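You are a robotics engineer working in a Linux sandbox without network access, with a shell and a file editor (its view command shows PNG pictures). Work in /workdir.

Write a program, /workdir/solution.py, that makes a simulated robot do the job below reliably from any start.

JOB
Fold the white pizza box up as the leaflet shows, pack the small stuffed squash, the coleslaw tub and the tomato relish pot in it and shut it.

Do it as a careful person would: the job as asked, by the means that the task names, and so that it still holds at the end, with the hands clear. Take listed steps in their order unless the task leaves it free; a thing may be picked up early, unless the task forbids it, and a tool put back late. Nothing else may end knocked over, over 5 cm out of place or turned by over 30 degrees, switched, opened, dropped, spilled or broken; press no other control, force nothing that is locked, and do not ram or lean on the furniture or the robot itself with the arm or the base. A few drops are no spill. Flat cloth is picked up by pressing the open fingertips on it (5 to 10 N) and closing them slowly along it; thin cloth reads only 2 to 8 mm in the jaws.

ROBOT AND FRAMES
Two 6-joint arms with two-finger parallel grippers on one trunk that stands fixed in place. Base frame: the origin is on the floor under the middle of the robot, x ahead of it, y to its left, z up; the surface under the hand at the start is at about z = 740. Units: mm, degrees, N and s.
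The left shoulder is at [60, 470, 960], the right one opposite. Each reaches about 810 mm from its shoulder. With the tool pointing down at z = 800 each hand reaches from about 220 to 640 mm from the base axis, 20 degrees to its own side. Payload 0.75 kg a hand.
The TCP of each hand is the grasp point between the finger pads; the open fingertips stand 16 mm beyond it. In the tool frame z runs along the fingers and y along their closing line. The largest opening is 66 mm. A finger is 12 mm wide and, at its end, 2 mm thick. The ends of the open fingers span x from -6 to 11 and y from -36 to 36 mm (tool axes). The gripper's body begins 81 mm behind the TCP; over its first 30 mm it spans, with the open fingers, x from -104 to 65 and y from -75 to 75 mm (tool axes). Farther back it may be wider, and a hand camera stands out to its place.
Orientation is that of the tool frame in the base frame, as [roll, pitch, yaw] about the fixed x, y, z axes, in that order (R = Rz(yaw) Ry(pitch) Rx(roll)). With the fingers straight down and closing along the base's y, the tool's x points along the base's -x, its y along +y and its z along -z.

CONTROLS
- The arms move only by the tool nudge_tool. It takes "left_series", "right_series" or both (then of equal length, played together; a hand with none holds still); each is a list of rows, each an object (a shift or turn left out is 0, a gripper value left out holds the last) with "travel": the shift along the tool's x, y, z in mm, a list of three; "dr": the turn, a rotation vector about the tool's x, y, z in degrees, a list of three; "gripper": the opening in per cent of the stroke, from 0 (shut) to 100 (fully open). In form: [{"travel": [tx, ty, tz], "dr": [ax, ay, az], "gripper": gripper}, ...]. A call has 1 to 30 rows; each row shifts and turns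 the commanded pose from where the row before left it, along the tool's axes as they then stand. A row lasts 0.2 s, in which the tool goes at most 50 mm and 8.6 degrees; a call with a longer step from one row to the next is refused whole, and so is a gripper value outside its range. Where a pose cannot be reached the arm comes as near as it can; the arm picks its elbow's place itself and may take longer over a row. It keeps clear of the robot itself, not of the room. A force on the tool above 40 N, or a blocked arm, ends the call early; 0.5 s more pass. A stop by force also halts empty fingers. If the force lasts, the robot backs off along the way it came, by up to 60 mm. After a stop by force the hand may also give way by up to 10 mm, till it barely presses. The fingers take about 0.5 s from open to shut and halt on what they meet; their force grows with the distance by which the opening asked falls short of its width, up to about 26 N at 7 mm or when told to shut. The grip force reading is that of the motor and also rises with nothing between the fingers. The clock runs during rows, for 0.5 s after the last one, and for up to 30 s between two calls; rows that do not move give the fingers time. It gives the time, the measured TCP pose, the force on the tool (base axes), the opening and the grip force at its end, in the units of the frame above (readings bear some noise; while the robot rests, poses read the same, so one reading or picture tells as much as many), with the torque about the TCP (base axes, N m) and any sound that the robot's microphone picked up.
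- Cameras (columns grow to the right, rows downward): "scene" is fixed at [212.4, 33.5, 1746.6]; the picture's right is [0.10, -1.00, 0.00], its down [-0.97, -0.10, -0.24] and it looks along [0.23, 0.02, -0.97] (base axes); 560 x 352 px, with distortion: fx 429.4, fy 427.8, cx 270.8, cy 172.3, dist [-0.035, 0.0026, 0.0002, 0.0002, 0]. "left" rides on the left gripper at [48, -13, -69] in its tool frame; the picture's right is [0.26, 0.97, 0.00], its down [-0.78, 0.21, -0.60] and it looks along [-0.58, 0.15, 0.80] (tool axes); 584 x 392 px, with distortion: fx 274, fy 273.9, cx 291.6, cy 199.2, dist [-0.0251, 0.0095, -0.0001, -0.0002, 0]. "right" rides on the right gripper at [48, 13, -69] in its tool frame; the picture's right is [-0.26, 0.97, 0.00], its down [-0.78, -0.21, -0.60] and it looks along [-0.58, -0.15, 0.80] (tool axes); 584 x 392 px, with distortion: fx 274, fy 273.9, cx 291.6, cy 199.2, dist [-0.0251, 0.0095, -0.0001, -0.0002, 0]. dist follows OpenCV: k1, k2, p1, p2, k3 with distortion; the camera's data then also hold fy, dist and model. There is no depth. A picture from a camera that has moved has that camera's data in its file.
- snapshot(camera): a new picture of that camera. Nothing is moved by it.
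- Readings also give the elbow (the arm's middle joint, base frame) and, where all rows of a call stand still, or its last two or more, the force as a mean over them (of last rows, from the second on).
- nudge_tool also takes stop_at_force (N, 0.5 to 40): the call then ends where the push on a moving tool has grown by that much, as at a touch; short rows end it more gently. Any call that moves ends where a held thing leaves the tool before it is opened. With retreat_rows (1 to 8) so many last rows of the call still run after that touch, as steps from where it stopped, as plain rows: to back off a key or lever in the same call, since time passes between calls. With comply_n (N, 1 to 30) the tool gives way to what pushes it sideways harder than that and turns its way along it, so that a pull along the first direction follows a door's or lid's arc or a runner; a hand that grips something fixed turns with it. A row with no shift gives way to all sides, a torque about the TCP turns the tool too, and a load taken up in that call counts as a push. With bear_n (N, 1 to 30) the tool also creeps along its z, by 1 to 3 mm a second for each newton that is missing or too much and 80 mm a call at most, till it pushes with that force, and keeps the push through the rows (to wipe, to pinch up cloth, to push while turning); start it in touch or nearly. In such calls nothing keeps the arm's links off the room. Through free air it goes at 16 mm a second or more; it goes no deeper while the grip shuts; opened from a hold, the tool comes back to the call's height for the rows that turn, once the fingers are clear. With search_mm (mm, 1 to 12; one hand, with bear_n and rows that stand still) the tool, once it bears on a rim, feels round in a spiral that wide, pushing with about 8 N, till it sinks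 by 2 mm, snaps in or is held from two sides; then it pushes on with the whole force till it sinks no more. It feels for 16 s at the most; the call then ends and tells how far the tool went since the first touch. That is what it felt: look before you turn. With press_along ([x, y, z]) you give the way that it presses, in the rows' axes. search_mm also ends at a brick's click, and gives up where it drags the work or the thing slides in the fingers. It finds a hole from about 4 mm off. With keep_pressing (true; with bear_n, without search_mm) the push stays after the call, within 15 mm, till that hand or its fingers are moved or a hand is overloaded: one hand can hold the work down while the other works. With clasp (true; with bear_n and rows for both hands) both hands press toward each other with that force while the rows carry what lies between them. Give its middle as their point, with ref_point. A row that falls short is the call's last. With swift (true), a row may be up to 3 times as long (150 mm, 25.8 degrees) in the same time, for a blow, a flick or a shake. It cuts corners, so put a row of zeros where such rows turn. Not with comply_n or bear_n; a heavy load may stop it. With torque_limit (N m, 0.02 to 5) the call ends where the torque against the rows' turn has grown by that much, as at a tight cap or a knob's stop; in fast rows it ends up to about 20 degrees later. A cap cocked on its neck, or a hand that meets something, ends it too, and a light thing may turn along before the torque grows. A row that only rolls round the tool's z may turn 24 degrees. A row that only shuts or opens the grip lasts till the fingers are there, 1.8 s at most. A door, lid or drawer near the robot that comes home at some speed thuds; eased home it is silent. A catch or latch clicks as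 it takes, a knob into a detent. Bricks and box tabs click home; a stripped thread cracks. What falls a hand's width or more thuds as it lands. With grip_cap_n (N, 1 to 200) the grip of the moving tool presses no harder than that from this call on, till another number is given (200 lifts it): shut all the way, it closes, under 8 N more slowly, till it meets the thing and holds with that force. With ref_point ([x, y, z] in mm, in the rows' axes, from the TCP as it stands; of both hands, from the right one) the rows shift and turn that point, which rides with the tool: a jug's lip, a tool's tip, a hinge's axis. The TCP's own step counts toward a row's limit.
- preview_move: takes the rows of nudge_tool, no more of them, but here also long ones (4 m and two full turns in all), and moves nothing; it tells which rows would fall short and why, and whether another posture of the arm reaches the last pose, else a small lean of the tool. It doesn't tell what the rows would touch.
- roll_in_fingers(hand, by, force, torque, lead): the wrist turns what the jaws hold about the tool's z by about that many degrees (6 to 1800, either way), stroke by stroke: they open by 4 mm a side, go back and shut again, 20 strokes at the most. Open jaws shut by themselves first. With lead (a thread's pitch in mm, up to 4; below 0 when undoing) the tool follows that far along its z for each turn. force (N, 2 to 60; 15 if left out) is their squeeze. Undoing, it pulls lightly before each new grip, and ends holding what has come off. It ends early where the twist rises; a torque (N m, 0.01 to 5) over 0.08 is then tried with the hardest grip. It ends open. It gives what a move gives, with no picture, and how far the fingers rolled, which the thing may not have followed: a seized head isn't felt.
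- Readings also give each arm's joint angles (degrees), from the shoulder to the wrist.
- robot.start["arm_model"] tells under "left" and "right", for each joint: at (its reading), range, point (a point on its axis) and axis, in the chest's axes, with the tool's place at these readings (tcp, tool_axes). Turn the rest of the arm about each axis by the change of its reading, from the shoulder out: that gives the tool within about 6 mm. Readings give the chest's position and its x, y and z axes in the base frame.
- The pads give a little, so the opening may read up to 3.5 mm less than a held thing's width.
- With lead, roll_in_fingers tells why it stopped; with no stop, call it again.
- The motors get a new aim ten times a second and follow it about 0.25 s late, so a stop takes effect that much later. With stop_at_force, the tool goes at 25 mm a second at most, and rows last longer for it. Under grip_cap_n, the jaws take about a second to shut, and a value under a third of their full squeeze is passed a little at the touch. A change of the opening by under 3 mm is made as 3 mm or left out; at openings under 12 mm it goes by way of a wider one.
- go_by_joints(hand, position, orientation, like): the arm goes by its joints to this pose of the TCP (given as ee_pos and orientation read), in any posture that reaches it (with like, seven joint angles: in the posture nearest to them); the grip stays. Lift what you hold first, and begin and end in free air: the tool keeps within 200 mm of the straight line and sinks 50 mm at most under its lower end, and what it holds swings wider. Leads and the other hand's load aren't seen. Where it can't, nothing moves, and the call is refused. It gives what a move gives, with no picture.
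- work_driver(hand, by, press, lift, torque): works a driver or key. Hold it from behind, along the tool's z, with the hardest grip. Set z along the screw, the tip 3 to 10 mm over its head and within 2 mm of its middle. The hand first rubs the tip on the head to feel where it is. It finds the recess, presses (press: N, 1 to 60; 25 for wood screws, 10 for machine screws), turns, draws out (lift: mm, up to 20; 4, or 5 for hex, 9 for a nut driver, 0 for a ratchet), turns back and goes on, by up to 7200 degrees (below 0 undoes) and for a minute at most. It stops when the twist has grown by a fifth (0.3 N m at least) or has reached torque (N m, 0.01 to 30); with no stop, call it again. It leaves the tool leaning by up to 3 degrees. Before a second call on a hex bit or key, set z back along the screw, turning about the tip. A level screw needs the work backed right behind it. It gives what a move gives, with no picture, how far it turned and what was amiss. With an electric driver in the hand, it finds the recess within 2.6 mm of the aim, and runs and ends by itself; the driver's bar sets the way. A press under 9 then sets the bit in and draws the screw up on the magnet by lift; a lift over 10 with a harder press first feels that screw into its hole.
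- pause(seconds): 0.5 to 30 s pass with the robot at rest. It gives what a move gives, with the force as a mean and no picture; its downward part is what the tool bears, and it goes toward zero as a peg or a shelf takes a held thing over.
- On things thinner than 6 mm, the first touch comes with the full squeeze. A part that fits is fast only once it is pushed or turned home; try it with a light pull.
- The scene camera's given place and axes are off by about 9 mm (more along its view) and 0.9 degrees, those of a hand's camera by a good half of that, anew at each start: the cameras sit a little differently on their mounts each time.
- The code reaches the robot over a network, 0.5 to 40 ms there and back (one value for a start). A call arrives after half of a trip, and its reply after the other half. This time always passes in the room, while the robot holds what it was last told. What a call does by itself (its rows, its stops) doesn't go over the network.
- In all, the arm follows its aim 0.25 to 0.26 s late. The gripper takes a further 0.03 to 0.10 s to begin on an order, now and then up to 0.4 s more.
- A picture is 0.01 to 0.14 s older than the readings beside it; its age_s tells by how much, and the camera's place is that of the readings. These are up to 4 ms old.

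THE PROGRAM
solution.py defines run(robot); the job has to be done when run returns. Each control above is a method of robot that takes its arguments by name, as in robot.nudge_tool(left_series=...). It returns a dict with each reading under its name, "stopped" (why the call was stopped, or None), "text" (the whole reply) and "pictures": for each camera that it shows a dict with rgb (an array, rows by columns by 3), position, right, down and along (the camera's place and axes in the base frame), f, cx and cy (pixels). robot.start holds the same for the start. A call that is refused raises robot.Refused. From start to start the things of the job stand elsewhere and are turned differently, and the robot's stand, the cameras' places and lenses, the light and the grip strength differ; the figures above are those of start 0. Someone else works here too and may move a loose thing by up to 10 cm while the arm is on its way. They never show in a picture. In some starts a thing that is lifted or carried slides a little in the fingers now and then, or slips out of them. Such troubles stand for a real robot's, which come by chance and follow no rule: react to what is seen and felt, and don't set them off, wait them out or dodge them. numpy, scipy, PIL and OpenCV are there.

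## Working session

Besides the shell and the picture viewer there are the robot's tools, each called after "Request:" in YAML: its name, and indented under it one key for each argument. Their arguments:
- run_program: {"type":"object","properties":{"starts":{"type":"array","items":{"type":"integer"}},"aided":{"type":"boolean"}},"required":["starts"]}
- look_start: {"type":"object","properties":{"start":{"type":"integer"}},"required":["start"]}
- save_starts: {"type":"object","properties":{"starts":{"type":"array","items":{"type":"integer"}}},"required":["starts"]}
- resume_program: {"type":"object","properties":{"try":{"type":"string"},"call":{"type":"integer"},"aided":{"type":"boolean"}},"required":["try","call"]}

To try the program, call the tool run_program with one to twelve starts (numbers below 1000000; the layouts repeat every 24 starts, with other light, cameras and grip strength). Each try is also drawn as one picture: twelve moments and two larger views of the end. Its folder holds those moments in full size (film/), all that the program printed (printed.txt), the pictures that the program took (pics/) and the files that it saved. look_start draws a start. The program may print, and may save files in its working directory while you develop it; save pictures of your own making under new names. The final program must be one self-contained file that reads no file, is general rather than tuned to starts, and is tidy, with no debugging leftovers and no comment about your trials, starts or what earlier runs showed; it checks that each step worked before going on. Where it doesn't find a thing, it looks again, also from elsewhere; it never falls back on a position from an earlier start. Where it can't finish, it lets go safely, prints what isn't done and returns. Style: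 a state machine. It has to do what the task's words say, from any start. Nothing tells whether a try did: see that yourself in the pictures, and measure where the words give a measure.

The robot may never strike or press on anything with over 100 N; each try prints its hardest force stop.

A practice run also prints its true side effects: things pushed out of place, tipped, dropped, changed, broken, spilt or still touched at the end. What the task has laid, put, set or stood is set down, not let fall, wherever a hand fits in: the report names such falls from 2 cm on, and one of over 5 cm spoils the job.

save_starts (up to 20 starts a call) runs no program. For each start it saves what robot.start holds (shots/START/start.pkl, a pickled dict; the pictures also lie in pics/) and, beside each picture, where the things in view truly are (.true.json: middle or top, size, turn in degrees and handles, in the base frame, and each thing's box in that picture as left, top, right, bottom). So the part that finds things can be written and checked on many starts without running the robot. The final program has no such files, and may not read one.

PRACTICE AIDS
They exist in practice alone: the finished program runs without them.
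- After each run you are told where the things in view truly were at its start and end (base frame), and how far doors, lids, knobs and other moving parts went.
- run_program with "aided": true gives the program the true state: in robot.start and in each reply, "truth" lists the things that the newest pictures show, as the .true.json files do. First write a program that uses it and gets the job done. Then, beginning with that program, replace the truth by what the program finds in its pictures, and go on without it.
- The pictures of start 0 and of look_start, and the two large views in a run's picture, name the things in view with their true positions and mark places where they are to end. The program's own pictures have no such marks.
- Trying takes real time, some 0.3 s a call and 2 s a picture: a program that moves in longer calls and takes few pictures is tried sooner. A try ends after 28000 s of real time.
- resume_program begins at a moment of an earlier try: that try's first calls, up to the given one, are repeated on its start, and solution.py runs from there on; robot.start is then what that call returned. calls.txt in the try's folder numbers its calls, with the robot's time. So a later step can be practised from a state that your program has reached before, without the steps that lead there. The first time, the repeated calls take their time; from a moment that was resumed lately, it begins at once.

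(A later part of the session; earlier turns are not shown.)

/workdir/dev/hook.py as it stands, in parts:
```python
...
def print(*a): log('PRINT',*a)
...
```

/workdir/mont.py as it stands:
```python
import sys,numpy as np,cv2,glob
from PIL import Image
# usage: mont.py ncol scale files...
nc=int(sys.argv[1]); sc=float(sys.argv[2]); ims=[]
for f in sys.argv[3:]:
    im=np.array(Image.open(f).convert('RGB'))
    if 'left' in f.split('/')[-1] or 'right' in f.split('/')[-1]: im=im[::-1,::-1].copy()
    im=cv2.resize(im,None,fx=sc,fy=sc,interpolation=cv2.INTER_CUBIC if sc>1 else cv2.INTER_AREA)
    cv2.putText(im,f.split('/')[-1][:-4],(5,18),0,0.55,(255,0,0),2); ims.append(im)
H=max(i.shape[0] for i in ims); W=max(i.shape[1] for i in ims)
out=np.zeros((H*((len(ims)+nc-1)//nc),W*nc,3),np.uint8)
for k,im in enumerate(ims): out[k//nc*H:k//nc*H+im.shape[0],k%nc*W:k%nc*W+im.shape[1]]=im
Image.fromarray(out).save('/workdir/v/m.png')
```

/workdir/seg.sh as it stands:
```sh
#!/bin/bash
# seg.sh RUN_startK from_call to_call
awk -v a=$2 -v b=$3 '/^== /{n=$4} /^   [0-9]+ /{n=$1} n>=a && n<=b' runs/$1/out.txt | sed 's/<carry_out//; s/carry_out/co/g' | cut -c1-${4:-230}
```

```bash
cd /workdir; ./seg.sh 108_start99 569 590 220; ./seg.sh 108_start99 653 669 220
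```

```text
   569 co:2337<pack l e [-0.7 -0.9 -6.9] tip [44.2 29.6 103.1] F [1.1 -1.0 -2.5] op 66.0/0 box 366,-20 -5
== pack call 569 t 912 cpu 51 angles ns=90 fs=89 nfe=90 ffe=89 nbe=97 fbe=97 fw=89 wt=85 iw=93 bw=49 l=31 nw=38 fwg=37 fl=100
 STEP Pack {'pick': Grip(side=-1, heading=np.float64(-2.0), tilt=14, roll=-9), 'place': Grip(side=-1, heading=-90, tilt=14, roll=-9)} margin 40 at [366.7 -20.1] -5 cpu 0.0
   570 travel:438<aim l e [-0.6 0.6 1.6] tip [105.8 257.8 91.9] F [5.6 -1.8 -2.1] op 66.0/0 box 366,-20 -5
  SPOT 118 left squash 0.99 [538.2 220.3 755.1] 174 level 750.0 err [-1.8 -3.7] -1
   572 home_in:416<take l e [0.2 -0.4 5.6] tip [142.7 257.1 65.4] F [-3.7 2.0 0.0] op 66.0/0 box 366,-20 -5
   573 home_in:420<take l e [0.5 -2.4 1.0] tip [143.0 255.3 60.8] F [-3.5 1.9 1.7] op 66.0/0 box 366,-20 -5
   574 home_in:420<take l e [-0.1 1.7 -1.1] tip [142.3 259.3 58.6] F [0.4 -0.1 0.9] op 66.0/0 box 366,-20 -5
   575 take:2246 l e [-1.1 1.5 0.0] tip [149.9 253.5 25.3] F [-3.4 1.2 0.8] op 66.0/0 box 366,-20 -5
   576 take:2247 l e [1.0 -0.2 -0.3] tip [152.1 251.7 25.0] F [-3.3 1.4 0.2] op 54.3/6 box 366,-20 -5
  STOP stopped in row 7 (left hand): the held thing left the tool; the commanded pose is now the measured one
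   577 carry:2253 l e [0.0 0.0 0.0] tip [116.8 207.0 77.2] F [0.9 -0.7 -0.8] op 26.2/0 squash 537,260,773 t63 B[145.9 293.8] box 366,-20 -5
PRINT pack: the squash did not stay in the fingers
   578 let_go:455<run l e [-2.3 1.6 -4.3] tip [108.8 215.0 171.7] F [0.3 -0.1 -2.0] op 66.0/0 box 366,-20 -5
== pack call 578 t 928 cpu 52 angles ns=90 fs=89 nfe=90 ffe=89 nbe=97 fbe=97 fw=89 wt=85 iw=93 bw=49 l=31 nw=38 fwg=37 fl=100
   579 park:444<find_food l e [-3.4 -1.7 -0.6] tip [-88.0 552.9 249.4] F [2.2 0.4 0.3] op 66.0/0 box 366,-20 -5
  SPOT 119 scene squash 0.78 [535.0 251.0 750.0] 174 level 750.0 err [-2.0 -9.0] 8
 STEP Pack {'pick': Grip(side=-1, heading=np.float64(354.5), tilt=0, roll=9), 'place': Grip(side=-1, heading=90, tilt=0, roll=9)} margin 37 at [366.7 -20.1] -5 cpu 0.0
   581 travel:438<aim l e [-1.5 -4.1 -4.1] tip [110.6 271.5 95.8] F [-4.5 1.3 0.4] op 66.0/0 box 366,-20 -5
  SPOT 120 left squash 0.62 [546.1 261.3 733.0] 171 level None err [9.1 1.3] 4
PRINT pack: the squash is not where it was
   583 let_go:455<run l e [0.9 0.5 -4.3] tip [112.8 271.4 195.2] F [2.2 0.1 -1.7] op 66.0/0 box 366,-20 -5
== pack call 583 t 938 cpu 52 angles ns=90 fs=89 nfe=90 ffe=89 nbe=97 fbe=97 fw=89 wt=85 iw=93 bw=49 l=31 nw=38 fwg=37 fl=100
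   584 park:444<find_food l e [-1.6 1.7 -0.9] tip [-86.2 556.3 249.1] F [3.2 1.4 2.1] op 66.0/0 box 366,-20 -5
  SPOT 121 scene squash 0.64 [525.0 251.0 750.0] -2 level 750.0 err [-12.0 -9.0] 10
 STEP Pack {'pick': Grip(side=-1, heading=np.float64(-2.5), tilt=21, roll=0), 'place': Grip(side=-1, heading=-90, tilt=21, roll=0)} margin 43 at [366.7 -20.1] -5 cpu 0.0
   586 travel:438<aim l e [-0.9 -3.7 -2.0] tip [81.7 277.9 82.9] F [-2.3 1.4 0.8] op 66.0/0 box 366,-20 -5
  SPOT 122 left squash 0.37 [536.8 223.9 749.4] 42 level None err [-0.2 -36.1] 55
PRINT pack: the squash is not where it was
   588 let_go:455<run l e [0.8 -2.9 0.9] tip [72.7 278.2 183.8] F [1.2 -0.8 -2.2] op 66.0/0 box 366,-20 -5
== pack call 588 t 947 cpu 53 angles ns=90 fs=89 nfe=90 ffe=89 nbe=97 fbe=97 fw=89 wt=85 iw=93 bw=49 l=31 nw=38 fwg=37 fl=100
   589 park:444<find_food l e [0.3 0.8 2.7] tip [-84.2 555.5 252.6] F [4.1 0.7 0.6] op 66.0/0 box 366,-20 -5
  SPOT 123 scene squash 0.61 [573.5 209.5 750.0] 94 level None err [36.5 -50.5] -74
== pack call 653 t 1048 cpu 58 angles ns=90 fs=89 nfe=90 ffe=89 nbe=97 fbe=97 fw=89 wt=85 iw=93 bw=49 l=31 nw=38 fwg=37 fl=100
   654 park:444<find_food r e [-0.6 -1.3 -0.9] tip [8.9 -522.2 249.1] F [3.2 0.1 1.5] op 66.0/0 box 366,-20 -5
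  SPOT 152 scene squash 0.78 [535.5 251.0 750.0] 174 level 750.0 err [-1.5 -9.0] 7
 STEP Pack {'pick': Grip(side=-1, heading=np.float64(354.0), tilt=0, roll=-9), 'place': Grip(side=-1, heading=-90, tilt=0, roll=-9)} margin 37 at [366.7 -20.1] -5 cpu 0.0
   656 travel:438<aim l e [-0.8 -3.9 -0.3] tip [111.9 291.0 99.5] F [-4.8 1.1 0.5] op 66.0/0 box 366,-20 -5
  SPOT 153 left squash 0.64 [540.4 257.2 738.7] 172 level 750.0 err [3.4 -2.8] 4
   658 home_in:416<take l e [-1.8 1.1 -1.5] tip [144.9 296.0 59.6] F [-5.2 1.2 0.3] op 66.0/0 box 366,-20 -5
   659 home_in:420<take l e [-0.2 0.6 -1.7] tip [146.5 295.5 59.4] F [-2.8 0.7 0.2] op 66.0/0 box 366,-20 -5
   660 take:2246 l e [0.4 -1.3 -0.6] tip [146.8 288.0 24.9] F [0.9 0.2 2.2] op 66.0/0 box 366,-20 -5
   661 take:2247 l e [-3.4 -0.8 -3.8] tip [142.7 288.6 21.9] F [-6.1 1.7 1.5] op 47.6/8 squash 536,259,773 t61 B[145.0 292.8] box 366,-20 -5
   662 carry:2253 l e [0.1 0.1 -2.4] tip [68.6 172.3 78.0] F [-4.0 1.0 -1.9] op 47.6/8 squash 452,145,830 t61 B[71.3 171.9] box 366,-20 -5
  LOOK 154 scene 70 0.79 blur 2.0 moved [0.8 -0.9] 0.1 err [1.5 -0.9] 0.2 rise 2.5 [-0.3 -0.6] wt 85(93)~2.0 iw 93(87)~2.0 nw 39(42)~3.8 fwg 38(41)~2.9 0.5s
   664 carry:2253 l e [0.5 1.6 -5.5] tip [-45.0 -2.4 26.9] F [0.2 -1.3 0.2] op 47.6/8 bw=46 squash 319,-23,780 t62 B[-46.6 -7.1] box 366,-20 -5
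   665 carry:2253<set_down l e [0.0 0.2 -1.1] tip [-45.5 -3.9 18.3] F [0.1 -0.3 -0.4] op 47.6/8 squash 318,-24,772 t62 B[-47.5 -8.2] box 366,-20 -5
   666 set_down:2260 l e [-1.1 1.0 -2.8] tip [-46.7 -3.0 16.6] F [-5.2 5.7 1.1] op 65.5/0 squash 318,-24,766 t63 B[-47.5 -8.2] box 366,-20 -5
   667 co:2337<pack l e [1.9 1.1 -4.9] tip [-39.0 -2.9 105.1] F [0.5 -1.3 -1.7] op 65.5/0 box 366,-20 -5
== pack call 667 t 1071 cpu 59 angles ns=90 fs=89 nfe=90 ffe=89 nbe=97 fbe=97 fw=89 wt=85 iw=93 bw=49 l=31 nw=38 fwg=37 fl=100
   668 park:444<check_packing l e [0.8 -3.9 4.8] tip [-83.6 550.7 254.8] F [3.1 -0.3 0.1] op 65.5/0 box 366,-20 -5
== tuck_lid call 669 t 1076 cpu 59 angles ns=90 fs=89 nfe=90 ffe=89 nbe=97 fbe=97 fw=89 wt=85 iw=93 bw=49 l=31 nw=38 fwg=37 fl=100
 CARRY Slide [-101.4 40.0 28.0] [366.7 -20.1] -5 -> [402.7 -120.1] -55
```

```bash
cd /workdir; ls runs/108_start99/pics | sed -n 115,125p; cd dev; cat sh.py | head -30; python3 sh.py 108_start99 118 119 120 122 153 154
```

```text
275_right.json
275_right.png
277_right.json
277_right.png
281_right.json
281_right.png
289_right.json
289_right.png
291_right.json
291_right.png
295_right.json
# sh.py RUN n... : redo the fits of logged shots, draw them
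from core import *
import pickle,sys,glob,time
from PIL import Image
np.set_printoptions(precision=1,suppress=True,linewidth=200)
def load(run):
    d=glob.glob('../runs/%s*'%run)[0]; return d,pickle.load(open(d+'/shots.pkl','rb'))
def view_of(d,s):
    f=[x for x in sorted(glob.glob(d+'/pics/*.png'),key=lambda x:int(x.split('/')[-1].split('_')[0])) if '/000_' not in x][s['n']-1:]
    pic=dict(s['lens'],rgb=np.array(Image.open(f[0]).convert('RGB'))); return View(pic,s['eye'],s['axes'],s['pivot'])
def draw(fit,k=2):
    v=fit.view; im=cv2.resize(v.rgb,None,fx=k,fy=k); e=Edges(v,fit.box); o,w,ins=e.measure(v,2)
    for p,ww,i in zip(v.pixels(e.points),w,ins): cv2.circle(im,tuple(np.int32(p*k+.5)),2,(0,0,255) if not i else (0,200,0) if ww>.3 else (255,0,0),-1)
    return im[::-1,::-1]
if __name__=='__main__':
    d,S=load(sys.argv[1]); ims=[]
    for n in sys.argv[2:]:
        s=[s for s in S if s['n']==int(n)][-1]; v=view_of(d,s); b=Box(*s['box']); b=b._replace(doubts=np.maximum(b.doubts,np.where(b.angles>5,2,.7)))
        f=max((locate(v,b,db) for db in s['doubts']),key=lambda f:f.score); t=Box(*s['truth'])
        print(n,'%.0f %.2f'%(f.score,f.share),t.local(f.box.centre),'%.1f'%(f.box.yaw-t.yaw),'\n exp',b.angles.round(),'\n fit',f.box.angles.round(),'\n tru',t.angles.round()); ims.append(draw(f))
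    while len(ims)%2 and len(ims)>1: ims.append(ims[-1]*0)
    ims=[cv2.resize(i,(1168,784)) for i in ims]
    im=ims[0] if len(ims)==1 else np.vstack([np.hstack(ims[i:i+2]) for i in range(0,len(ims),2)])
    Image.fromarray(im if len(ims)==1 else cv2.resize(im,None,fx=.65,fy=.65,interpolation=cv2.INTER_AREA)).save('../v/m.png')Traceback (most recent call last):
  File "/workdir/dev/sh.py", line 18, in <module>
    s=[s for s in S if s['n']==int(n)][-1]; v=view_of(d,s); b=Box(*s['box']); b=b._replace(doubts=np.maximum(b.doubts,np.where(b.angles>5,2,.7)))
      ~~~~~~~~~~~~~~~~~~~~~~~~~~~~~~~~^^^^
IndexError: list index out of range
```

```bash
cd /workdir; cat src/f_work.py
```

```text
# ---------------------------------------------------------------- the workplace

# Doubts for a look: of the box's place and yaw, and of the camera's height and tilt.
HELD, NUDGED, LOST = (6, 2, .5, .5), (14, 4, 2, .5), (50, 14, 2, .5)
FROM_ABOVE = (14, 4, 10, 1), (110, 24, 10, 1)
ENOUGH, AMPLE = 25, 50  # mm to spare
BOARD = 10
TABLE_MIDDLE = vec(480, 40, TABLE)
# Places for a look at the box: heading from the arm's own, distance, height, tilt and roll.
VIEWPOINTS = ((30, 130, 170, -10, 0), (-30, 100, 170, -10, 0), (90, 100, 150, 0, 0), (40, 0, 95, 0, -35), (-50, 0, 95, 0, 35),
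              (-90, 60, 150, 0, 0), (0, 160, 130, 15, 0), (30, 170, 140, 20, -20), (0, 130, 100, 25, 25),
              (-30, 170, 140, 20, 20), (-15, 130, 100, 25, -25), (0, 210, 180, 0, 0), (15, 220, 160, 5, -25))


class Step:
    """Something to do to the box. For planning it names its hands' key waypoints, by side, in the box's frame."""
    side = 1  # of the hand that begins
    keys = more_keys = {}
    spots = ()  # where fingertips bear, which has to be on the table
    DRIFTS = (0,)  # of the box toward its back

    def margin(self, work, places):
        margins = [work.room.leeway(work.hands[side], ways, places) for side, ways in (*self.keys.items(), *self.more_keys.items())]
        if self.spots:
            margins.append(work.room.footing(self.spots, places) + 12)
        return np.min(margins, 0)


class Drag(Step):
    """Press on the middle of the flat blank and draw it over the table."""
    PRESS, STEERS = 9, False

    def __init__(self, heading, tilt=0):
        self.way, self.effort = Way(vec(0, -72, CARD), lean(heading, tilt)), 190 + 10 * tilt
        self.keys, self.spots = {1: [self.way]}, [self.way.point]

    def carry(self, work, path):
        hand = work.right
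        work.approach(hand, self.way.shifted(Z * 80))
        work.glide(hand, work.placed([self.way.shifted(Z * 8)]))
        work.touch(hand, self.way._replace(push=-Z * self.PRESS))
        onward = unit(np.gradient([box.centre for box in path], axis=0) + 1e-6)
        work.move(hand, [self.way.placed(box)._replace(push=self.PRESS * (.45 * pull - Z)) for box, pull in zip(path, onward)], step=25)
        work.box = path[-1]
        work.withdraw(hand, [self.way, self.way.shifted(Z * 80)])


class Slide(Step):
    """Pinch a wall that stands and steer the box by it."""
    STEERS = True

    def __init__(self, side, point, across):
        self.side, self.way, self.effort = side, Way(point, frame(-Z, across), 24), 130 if side > 0 else 500
        self.keys = {side: [self.way, self.way.shifted(Z * 60)]}

    def carry(self, work, path):
        hand, above = work.hands[self.side], self.way.shifted(Z * 60)._replace(width=OPEN)
        pinched = self.way._replace(width=4, grip=0)
        work.approach(hand, above)
        work.home_in(hand, work.placed([self.way.shifted(Z * 34)]), within=2.5)
        work.glide(hand, work.placed([self.way]))
        work.move(hand, work.placed([pinched] * 3), grip_cap_n=200)
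        if 1 < hand.opening < 12:
            work.move(hand, [pinched.shifted(Z).placed(box) for box in path], step=25)
            work.box = path[-1]
        work.withdraw(hand, [self.way.shifted(Z)] * 2 + [self.way.shifted(Z * 34), above])


class Workplace(Body):
    """The robot together with what it knows of the box and the room."""

    def __init__(self, robot):
        super().__init__(robot)
        self.box = Box(vec(420, -150, TABLE), 0)
        self.room = self.scene_camera = None
        self.setbacks = 0  # in a row; each leads to another of the options for a step
        self.items, self.packed = {}, {}  # foods on the table, and in the box and its frame
        self.vacated, self.misses = [], []  # where packed foods stood, and false sightings

    # -- seeing

    def scene_view(self, picture):
        given = vec(*picture["position"]), squared_up(np.array([picture[k] for k in ("right", "down", "along")]).T)
        return View(picture, *(self.scene_camera or given), self.box.centre)

    @staticmethod
    def hand_view(hand, picture, joints=None):
        (tcp, axes), (eye, lens) = hand.pose(joints), hand.camera
        return View(picture, tcp + axes @ eye, axes @ lens, tcp)

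    def fit(self, view, doubts, shapes=()):
        """The best fit to a view of the box as it is known, or of the shapes that it may have; None without a good one.

        The search widens until a fit is convincing.
        """
        shapes = [shape._replace(doubts=np.maximum(shape.doubts, np.where(CARRIED @ np.abs(shape.angles) > 8, 2, .7)))
                  for shape in shapes or [self.box]]
        fits = []
        for doubt in doubts:
            fits += filter(Fit.good, (locate(view, shape, doubt) for shape in shapes))
            if any(fit.share > .75 for fit in fits):
                break
        return max(fits, key=lambda fit: fit.score, default=None)

    def see(self, hand, doubts=(NUDGED, LOST), shapes=()):
        """Bring the box, and the hand's height and tilt, up to date from its camera; tells whether that worked."""
        view = self.hand_view(hand, self.picture(hand.name))
        fit = self.fit(view, doubts, shapes)
        if fit:
            self.box = fit.box
            hand.raised(fit.view.pivot[2] - view.pivot[2])
            hand.twist = fit.view.axes @ view.axes.T @ hand.twist
        return fit

    def align(self, hand, shapes):
        """Make a hand agree with the other one about where the box is."""
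        known = self.box
        if self.see(hand, shapes=shapes):
            tcp = hand.pose()[0]
            apart = known.at(*self.box.local(tcp)) - tcp
            if norm(apart) > 15:
                raise Setback("the box was not where it had been")
            hand.amends, hand.twist = hand.amends + apart, known.axes @ self.box.axes.T @ hand.twist
            self.box = self.box._replace(centre=known.centre, yaw=known.yaw)

    def decide(self, hand, shapes):
        """Of the shapes that the box may now have, take the one that the pictures bear out best."""
        self.box = shapes[0]
        for way in [None, *itertools.islice(self.viewpoints(hand, max(map(self.ceiling, shapes))), 3)]:
            if way:
                self.travel(hand, way, max(map(self.ceiling, shapes)))
            best = self.fit(self.hand_view(hand, self.picture(hand.name)), [NUDGED], shapes)
            if best and best.share > .72 and best.score > 25:
                self.box = best.box
                return
        self.find(hand)

    def see_from_above(self):
        """Look for the box with the fixed camera, with both hands out of the way."""
        self.park(self.hands.values(), self.ceiling())
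        picture = self.picture("scene")
        return self.fit(self.scene_view(picture), FROM_ABOVE), picture

    def moved_meanwhile(self):
        """Glance at the box from above, with the hands where they are; tells whether it is somewhere else now."""
        fit = self.fit(self.scene_view(self.picture("scene")), FROM_ABOVE)
        moved = fit and fit.share > .7 and (norm(fit.box.centre - self.box.centre) > 12 or abs(fit.box.yaw - self.box.yaw) > 6)
        if moved:
            self.box = self.box._replace(centre=fit.box.centre, yaw=fit.box.yaw)
        return moved

    def viewpoints(self, hand, top=0):
        """Waypoints from which a hand sees the box from different sides, with its wrist in different postures."""
        target = self.box.at(0, -30, 0)
        bearing, top = atand(*(target - SHOULDER[hand.side])[1::-1]), max(top, self.ceiling())
        for swing, back, height, tilt, roll in VIEWPOINTS:
            heading = bearing + swing * hand.side
            ahead = vec(cosd(heading), sind(heading), 0)
            way = Way(target - back * ahead + Z * max(height, top + 10), turn(ahead * roll * hand.side) @ lean(heading, tilt))
            clear = self.room is None or self.room.clearance(hull_of(way)).min() > 15
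            if clear and hand.spare(way.tcp()[None], way.axes[None]) > 8 and way.point[0] > PLATFORM_FRONT + 50:
                yield way

    def find(self, hand, unsure=()):
        """Look for the box from other viewpoints, then from above, until it is found and these creases are known."""
        for way in itertools.islice(self.viewpoints(hand), 3):
            self.travel(hand, way, self.ceiling())
            if self.see(hand) and all(self.box.doubts[panel] < 4 for panel in unsure):
                return
        fit = self.see_from_above()[0]
        if not fit:
            self.box = self.box._replace(doubts=np.where(self.box.angles > 5, np.maximum(self.box.doubts, 8), 2))
            raise Setback("the box is not to be seen")
        self.box = fit.box

    def spot(self, hand, item):
        """Look for a food with a hand's camera near where it stood, and note where it stands."""
        view = self.hand_view(hand, self.picture(hand.name))
        seen = self.seek(view, item.food, item.foot, 120)
        confirms = item.score > .9 and norm((seen.foot - item.foot)[:2]) < 8
        return self.note(view, seen._replace(score=seen.score + .25 * confirms))

    def seek(self, view, food, near=TABLE_MIDDLE, reach=400):
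        """The likeliest place of a food, other than where another one stands or where it was sought in vain."""
        taken = ([self.box.at(*item.foot) for other, item in self.packed.items() if other != food]
                 + [item.foot for other, item in self.items.items() if other != food])
        return Spotter(view, food).best(vec(*near[:2], TABLE + BOARD), reach, self.misses + taken, self.box)

    def note(self, view, item):
        """Take a likely sighting as known, standing in the box, on the bare table or on the board."""
        if item.score < item.food.likely:
            return None
        around = view.pixels(item.seated(TABLE).foot + Spotter.ROUND * (item.food.width / 2 + 12))
        bare = np.mean(view.sample(view.green, around[None]) > .55) > .4
        self.items[item.food] = item.seated(TABLE + (CARD if self.box.holds(item.foot) else 0 if bare else BOARD))
        return self.items[item.food]

    def lose(self, food):
        self.items.pop(food, None)

    def doubt(self, item):
        """Take a sighting to have been false, and look afresh for all the food."""
        self.items, self.misses = {}, self.misses + [item.foot]

    def check_packing(self):
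        """From above, a food that shows better elsewhere than in its place is not packed after all."""
        self.park(self.hands.values(), self.ceiling())
        view = self.scene_view(self.picture("scene"))
        for food, packed in list(self.packed.items()):
            item, in_place = self.seek(view, food), self.seek(view, food, self.box.at(*packed.foot), 24)
            if not self.box.holds(item.foot) and item.score > in_place.score + .15 and self.note(view, item):
                del self.packed[food]

    def find_food(self, foods):
        """Look for these foods from above, then with the hands' cameras across the table."""
        self.park(self.hands.values(), self.ceiling())
        view = self.scene_view(self.picture("scene"))
        for food in foods:
            self.note(view, self.seek(view, food))
        for side, heading, far in ((-1, -50, 370), (-1, -25, 370), (-1, -40, 270), (-1, -65, 450), (1, 55, 400), (1, 25, 370)):
            if all(food in self.items for food in foods):
                return
            hand, ahead = self.hands[side], vec(cosd(heading), sind(heading), 0)
            self.park([self.hands[-side]], self.ceiling())
            self.travel(hand, Way(SHOULDER[side] + far * ahead + Z * 30, lean(heading, -10)), 250)
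            view = self.hand_view(hand, self.picture(hand.name))
            for food in foods:
                if food not in self.items:
                    self.note(view, self.seek(view, food, SHOULDER[side] + (far + 110) * ahead, 260))
        if any(food not in self.items for food in foods):
            self.misses = []
            raise Setback("some of the food is not to be seen")

    # -- calibration

    def survey(self):
        """Find the blank, calibrate the right arm and the fixed camera on it, and map the table."""
        self.scene_camera = None
        before = self.see_from_above()[0]
        if not before:
            self.box = self.box.moved(self.box.axes @ vec(0, 40, 0))
            self.find(self.right)
            raise Setback("the box is not to be seen from above")
        self.box = before.box
        views = self.calibrate(self.right) + [self.look_behind()]
        known, self.box = self.box, before.box
        after, picture = self.see_from_above()
        if not after or norm(after.box.centre - before.box.centre) > 6:
            raise Setback("the box was moved")
        view, self.box = after.view.carried(after.box, known), known
        self.scene_camera = view.eye, view.axes
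        self.room = Room(known, views + [view, self.scene_view(self.robot.start["pictures"]["scene"])])

    def look_behind(self):
        """A view of the table beyond the lid, where the fixed camera's picture may end."""
        hand, target = self.right, self.box.at(30, -480, 0)
        heading = np.clip(atand(*(target - SHOULDER[1])[1::-1]), -50, 0)
        self.travel(hand, Way(target + vec(-130 * cosd(heading), -130 * sind(heading), 250), lean(heading, -10)), 200)
        return self.hand_view(hand, self.picture(hand.name))

    def calibrate(self, hand):
        """Find a camera's mount and its arm's joint offsets from pictures of the box. Returns their views."""
        shots = []
        for way in itertools.islice(self.viewpoints(hand), 6):
            self.travel(hand, way, max(self.ceiling(), 95))
            shots.append((hand.joints, self.picture(hand.name)))
        agreed, camera = max((camera_mount(hand.side, picture) for _, picture in shots),
                             key=lambda result: result[0], default=(0, None))
        if agreed < .7:
            raise Setback(f"the {hand.name} fingers are not to be made out")
        hand.camera, sightings = camera, []
        for joints, picture in shots:
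            view = self.hand_view(hand, picture, joints)
            expected = self.box._replace(doubts=np.minimum(self.box.doubts, 1.5))
            fit = max((locate(view.nudged(0, tilt), expected, (16, 3, 6, 3))
                       for tilt in itertools.product((-4, 0, 4), repeat=2)), key=lambda fit: fit.score)
            fit = refine(fit.view, fit.box._replace(angles=expected.angles, doubts=expected.doubts / 2), fit.box,
                         (30, 10, 30, 10), (4, 3, 2))
            if fit.good():
                sightings.append((joints, fit))
        if len(sightings) < 3:
            raise Setback(f"the {hand.name} camera does not show the box well enough")
        self.box = hand.calibrate(sightings, self.box, known=self.room is not None)
        return [fit.view.carried(fit.box, self.box) for _, fit in sightings]

    # -- working at the box

    def placed(self, ways):
        return [way.placed(self.box) for way in ways]

    def enlist(self, side):
        """Have a hand calibrated, and the other one out of its way."""
        self.park([self.hands[-side]], self.ceiling())
        if not self.hands[side].calibrated:
            self.calibrate(self.hands[side])

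    def ceiling(self, box=None):
        """A height at which the fingertips pass over the box and the food."""
        return max(75, outline_of(box or self.box)[:, 2].max() + 22)

    def approach(self, hand, way, shapes=()):
        """Take a hand to a waypoint over the box and look there."""
        aimed = way.placed(self.box)
        self.travel(hand, aimed, self.ceiling())
        if not self.see(hand, shapes=shapes):
            self.find(hand)
            self.travel(hand, aimed, self.ceiling())
        if norm(way.placed(self.box).point - aimed.point) > 22:
            raise Setback("the box was not where it had been")

    def withdraw(self, hand, ways, bent=()):
        """Leave the box along the waypoints and look at what has become of it, and of these creases."""
        ways = self.placed(ways)
        if not self.move(hand, ways + ways[-1:], free=True):
            self.glide(hand, ways[-1:] * 2)
        if not self.see(hand) or any(self.box.doubts[panel] > 4 for panel in bent):
            self.find(hand, bent)

    def expect(self, panel, angle, beside=()):
        """Allow for a crease having been bent to rest at about this angle, or less, and for its neighbours yielding."""
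        before = self.box.angles[panel]
        self.box = self.box.bent(panel, (before + 3 * angle) / 4, 4 + .4 * abs(angle - before))
        for other in beside:
            self.box = self.box.bent(other, self.box.angles[other], 5)

    def touch(self, hand, way):
        """Press a fingertip on the card at a waypoint, which tells the hand's true height."""
        way = way.placed(self.box)
        self.move(hand, [way._replace(push=NOWHERE), way])
        hand.raised(way.point[2] - hand.tip(way.finger)[2])

    # -- planning

    def margins(self, options, places):
        return np.array([step.margin(self, places) for step in options])

    def scope(self, options, places):
        """The options' margins, with room for the box itself to drift."""
        berths = [self.room.berth(self.box, places, drift) + (2 if drift else 14) for drift in options[0].DRIFTS]
        return np.minimum(self.margins(options, places), np.min(berths, 0))

    def choose(self, tasks, later=()):
        """A step that has room for one of the tasks, each a list of options. The box is moved if there is none."""
        for _ in range(4):
            margins = [self.scope(options, Places.of(self.box))[:, 0] for options in tasks]
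            best = max(margin.max() for margin in margins)
            if best >= ENOUGH or not self.make_room(tasks, later, best):
                break
        if best < 0:
            return None
        options, margin = next(pair for pair in zip(tasks, margins) if pair[1].max() >= min(best, ENOUGH))
        ranked = [index for index in np.argsort(-np.minimum(margin, AMPLE), kind="stable") if margin[index] >= min(best, ENOUGH)]
        return options[ranked[self.setbacks % len(ranked)]]

    def make_do(self):
        """Ask for less room from now on, for the box and for the hands."""
        self.room.give = min(self.room.give + 5, 15)
        for hand in self.hands.values():
            hand.caution = max(hand.caution - 2, 0)

    def carriers(self):
        """The ways in which the box can be moved in its present shape."""
        angles = self.box.angles
        walls = [(vec(sx * (SIDE_X + 27 * cosd(angles[side])), y, 28), X) for sx, side in SIDES.items()
                 if angles[side] > 65 for y in ((40,) if angles[BACK] > 15 else (0, -40, 40))]
        if front_locked(self.box):
            walls += [(vec(x, WALL_Y - 3, 28), Y) for x in (-10, -55)]
        slides = [Slide(side, point, across * way_round) for side in self.hands for point, across in walls for way_round in (1, -1)]
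        return slides + [Drag(heading) for heading in (90, 0, -90) if angles[BACK] < 15] + [Drag(45, 33)] * (not walls)

    def make_room(self, tasks, later, margin):
        """Move the box toward where the tasks have more room than this margin; tells whether there is such a place."""
        carriers = self.carriers()
        places = Places.around(self.box, any(carrier.STEERS for carrier in carriers))
        berth = self.room.berth(self.box, places)
        passable = berth > min(0, berth[0] - 3)
        places, berth = places.some(passable), berth[passable]
        count = len(berth)
        effort, previous = self.roads(carriers, places, berth)
        now, afterwards = ([np.clip(self.scope(options, places).max(0), -20, AMPLE) for options in group]
                           for group in (tasks, later))
        best = np.max(now, 0)
        remote = np.maximum(norm((places.centres - (400, -170, TABLE)) * (1.5, 1, 1)) - 130, 0)
        worth = (2 * best + .3 * sum(now) + .25 * sum(afterwards) + .5 * np.minimum(berth, 30)
                 - .035 * effort[:count] - .12 * remote)
        worth[(best < max(margin, 0) + 6) | (berth < 0)] = -np.inf
        if not np.isfinite(worth.max()):
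            return False
        nodes = [worth.argmax()]
        while previous[nodes[0]] > 0:
            nodes.insert(0, previous[nodes[0]])
        leg = places.some(np.array(list(itertools.takewhile(lambda node: node >= count, nodes))) % count)
        for values in (*leg, *leg):
            values[1:-1] = (values[:-2] + values[1:-1] + values[2:]) / 3
        carrier = carriers[nodes[0] // count - 1]
        self.enlist(carrier.side)
        carrier.carry(self, [self.box._replace(centre=centre, yaw=yaw) for centre, yaw in zip(*leg)])
        return True

    def roads(self, carriers, places, berth):
        """The least effort to get the box to each place, and the way there. Each carrier adds a layer of nodes."""
        count, (a, b, apart) = len(places.yaws), places.neighbours()
        links = []
        for layer, (carrier, margin) in enumerate(zip(carriers, self.margins(carriers, places)), 1):
            strain, held = 1 + np.clip(30 - margin, 0, 25) / 10 + np.clip(12 - berth, 0, 12) / 6, np.flatnonzero(margin > 8)
            road = (margin[a] > 8) & (margin[b] > 8) & (carrier.STEERS | (np.abs(places.yaws[a] - places.yaws[b]) < 1))
            links += [(held, held + layer * count, carrier.effort + 30 * strain[held]),
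                      (a[road] + layer * count, b[road] + layer * count, 1 + (apart * (strain[a] + strain[b]) / 2)[road])]
        first, second, effort = map(np.concatenate, zip(*links))
        graph = csr_matrix((effort, (first, second)), shape=(count * (len(carriers) + 1),) * 2)
        return csgraph.dijkstra(graph, directed=False, indices=0, return_predecessors=True)
```

```bash
cd /workdir; ls runs/108_start99/pics | grep png | awk -F_ '$1>=668 && $1<=720' | tr '\n' ' '; grep -n "57[0-9]\|58[0-9]" runs/108_start99/calls.txt | head -30; python3 - <<'E'
import glob
f=[x for x in sorted(glob.glob('runs/108_start99/pics/*.png'),key=lambda x:int(x.split('/')[-1].split('_')[0])) if '/000_' not in x]
print(len(f),[f[n-1] for n in (118,119,120,122,153,154,155)])
E
```

```text
669_left.png 671_left.png 673_left.png 675_left.png 678_right.png 680_right.png 682_scene.png 684_left.png 687_scene.png 689_left.png 692_scene.png 694_left.png 696_left.png 698_left.png 700_left.png 703_right.png 705_right.png 707_scene.png 709_left.png 715_scene.png 371:371 571.9 s pause
372:372 574.9 s nudge_tool
373:373 577.0 s nudge_tool
374:374 577.0 s snapshot
375:375 585.7 s nudge_tool
376:376 588.0 s nudge_tool
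377:377 588.0 s snapshot
378:378 589.6 s nudge_tool
570:570 916.6 s nudge_tool
571:571 916.6 s snapshot
572:572 917.7 s nudge_tool
573:573 918.4 s nudge_tool
574:574 919.1 s nudge_tool
575:575 920.3 s nudge_tool
576:576 922.6 s nudge_tool
577:577 925.4 s nudge_tool
578:578 928.4 s nudge_tool
579:579 931.7 s nudge_tool
580:580 931.7 s snapshot
581:581 935.3 s nudge_tool
582:582 935.3 s snapshot
583:583 937.7 s nudge_tool
584:584 940.7 s nudge_tool
585:585 940.7 s snapshot
586:586 944.1 s nudge_tool
587:587 944.1 s snapshot
588:588 946.6 s nudge_tool
589:589 949.3 s nudge_tool
163 ['runs/108_start99/pics/623_left.png', 'runs/108_start99/pics/632_scene.png', 'runs/108_start99/pics/634_left.png', 'runs/108_start99/pics/639_left.png', 'runs/108_start99/pics/709_left.png', 'runs/108_start99/pics/715_scene.png', 'runs/108_start99/pics/721_scene.png']
```

```bash
cd /workdir; P=runs/108_start99/pics; python3 mont.py 2 1.3 $P/623_left.png $P/632_scene.png $P/634_left.png $P/639_left.png $P/709_left.png $P/721_scene.png
```

```text
(no output)
```

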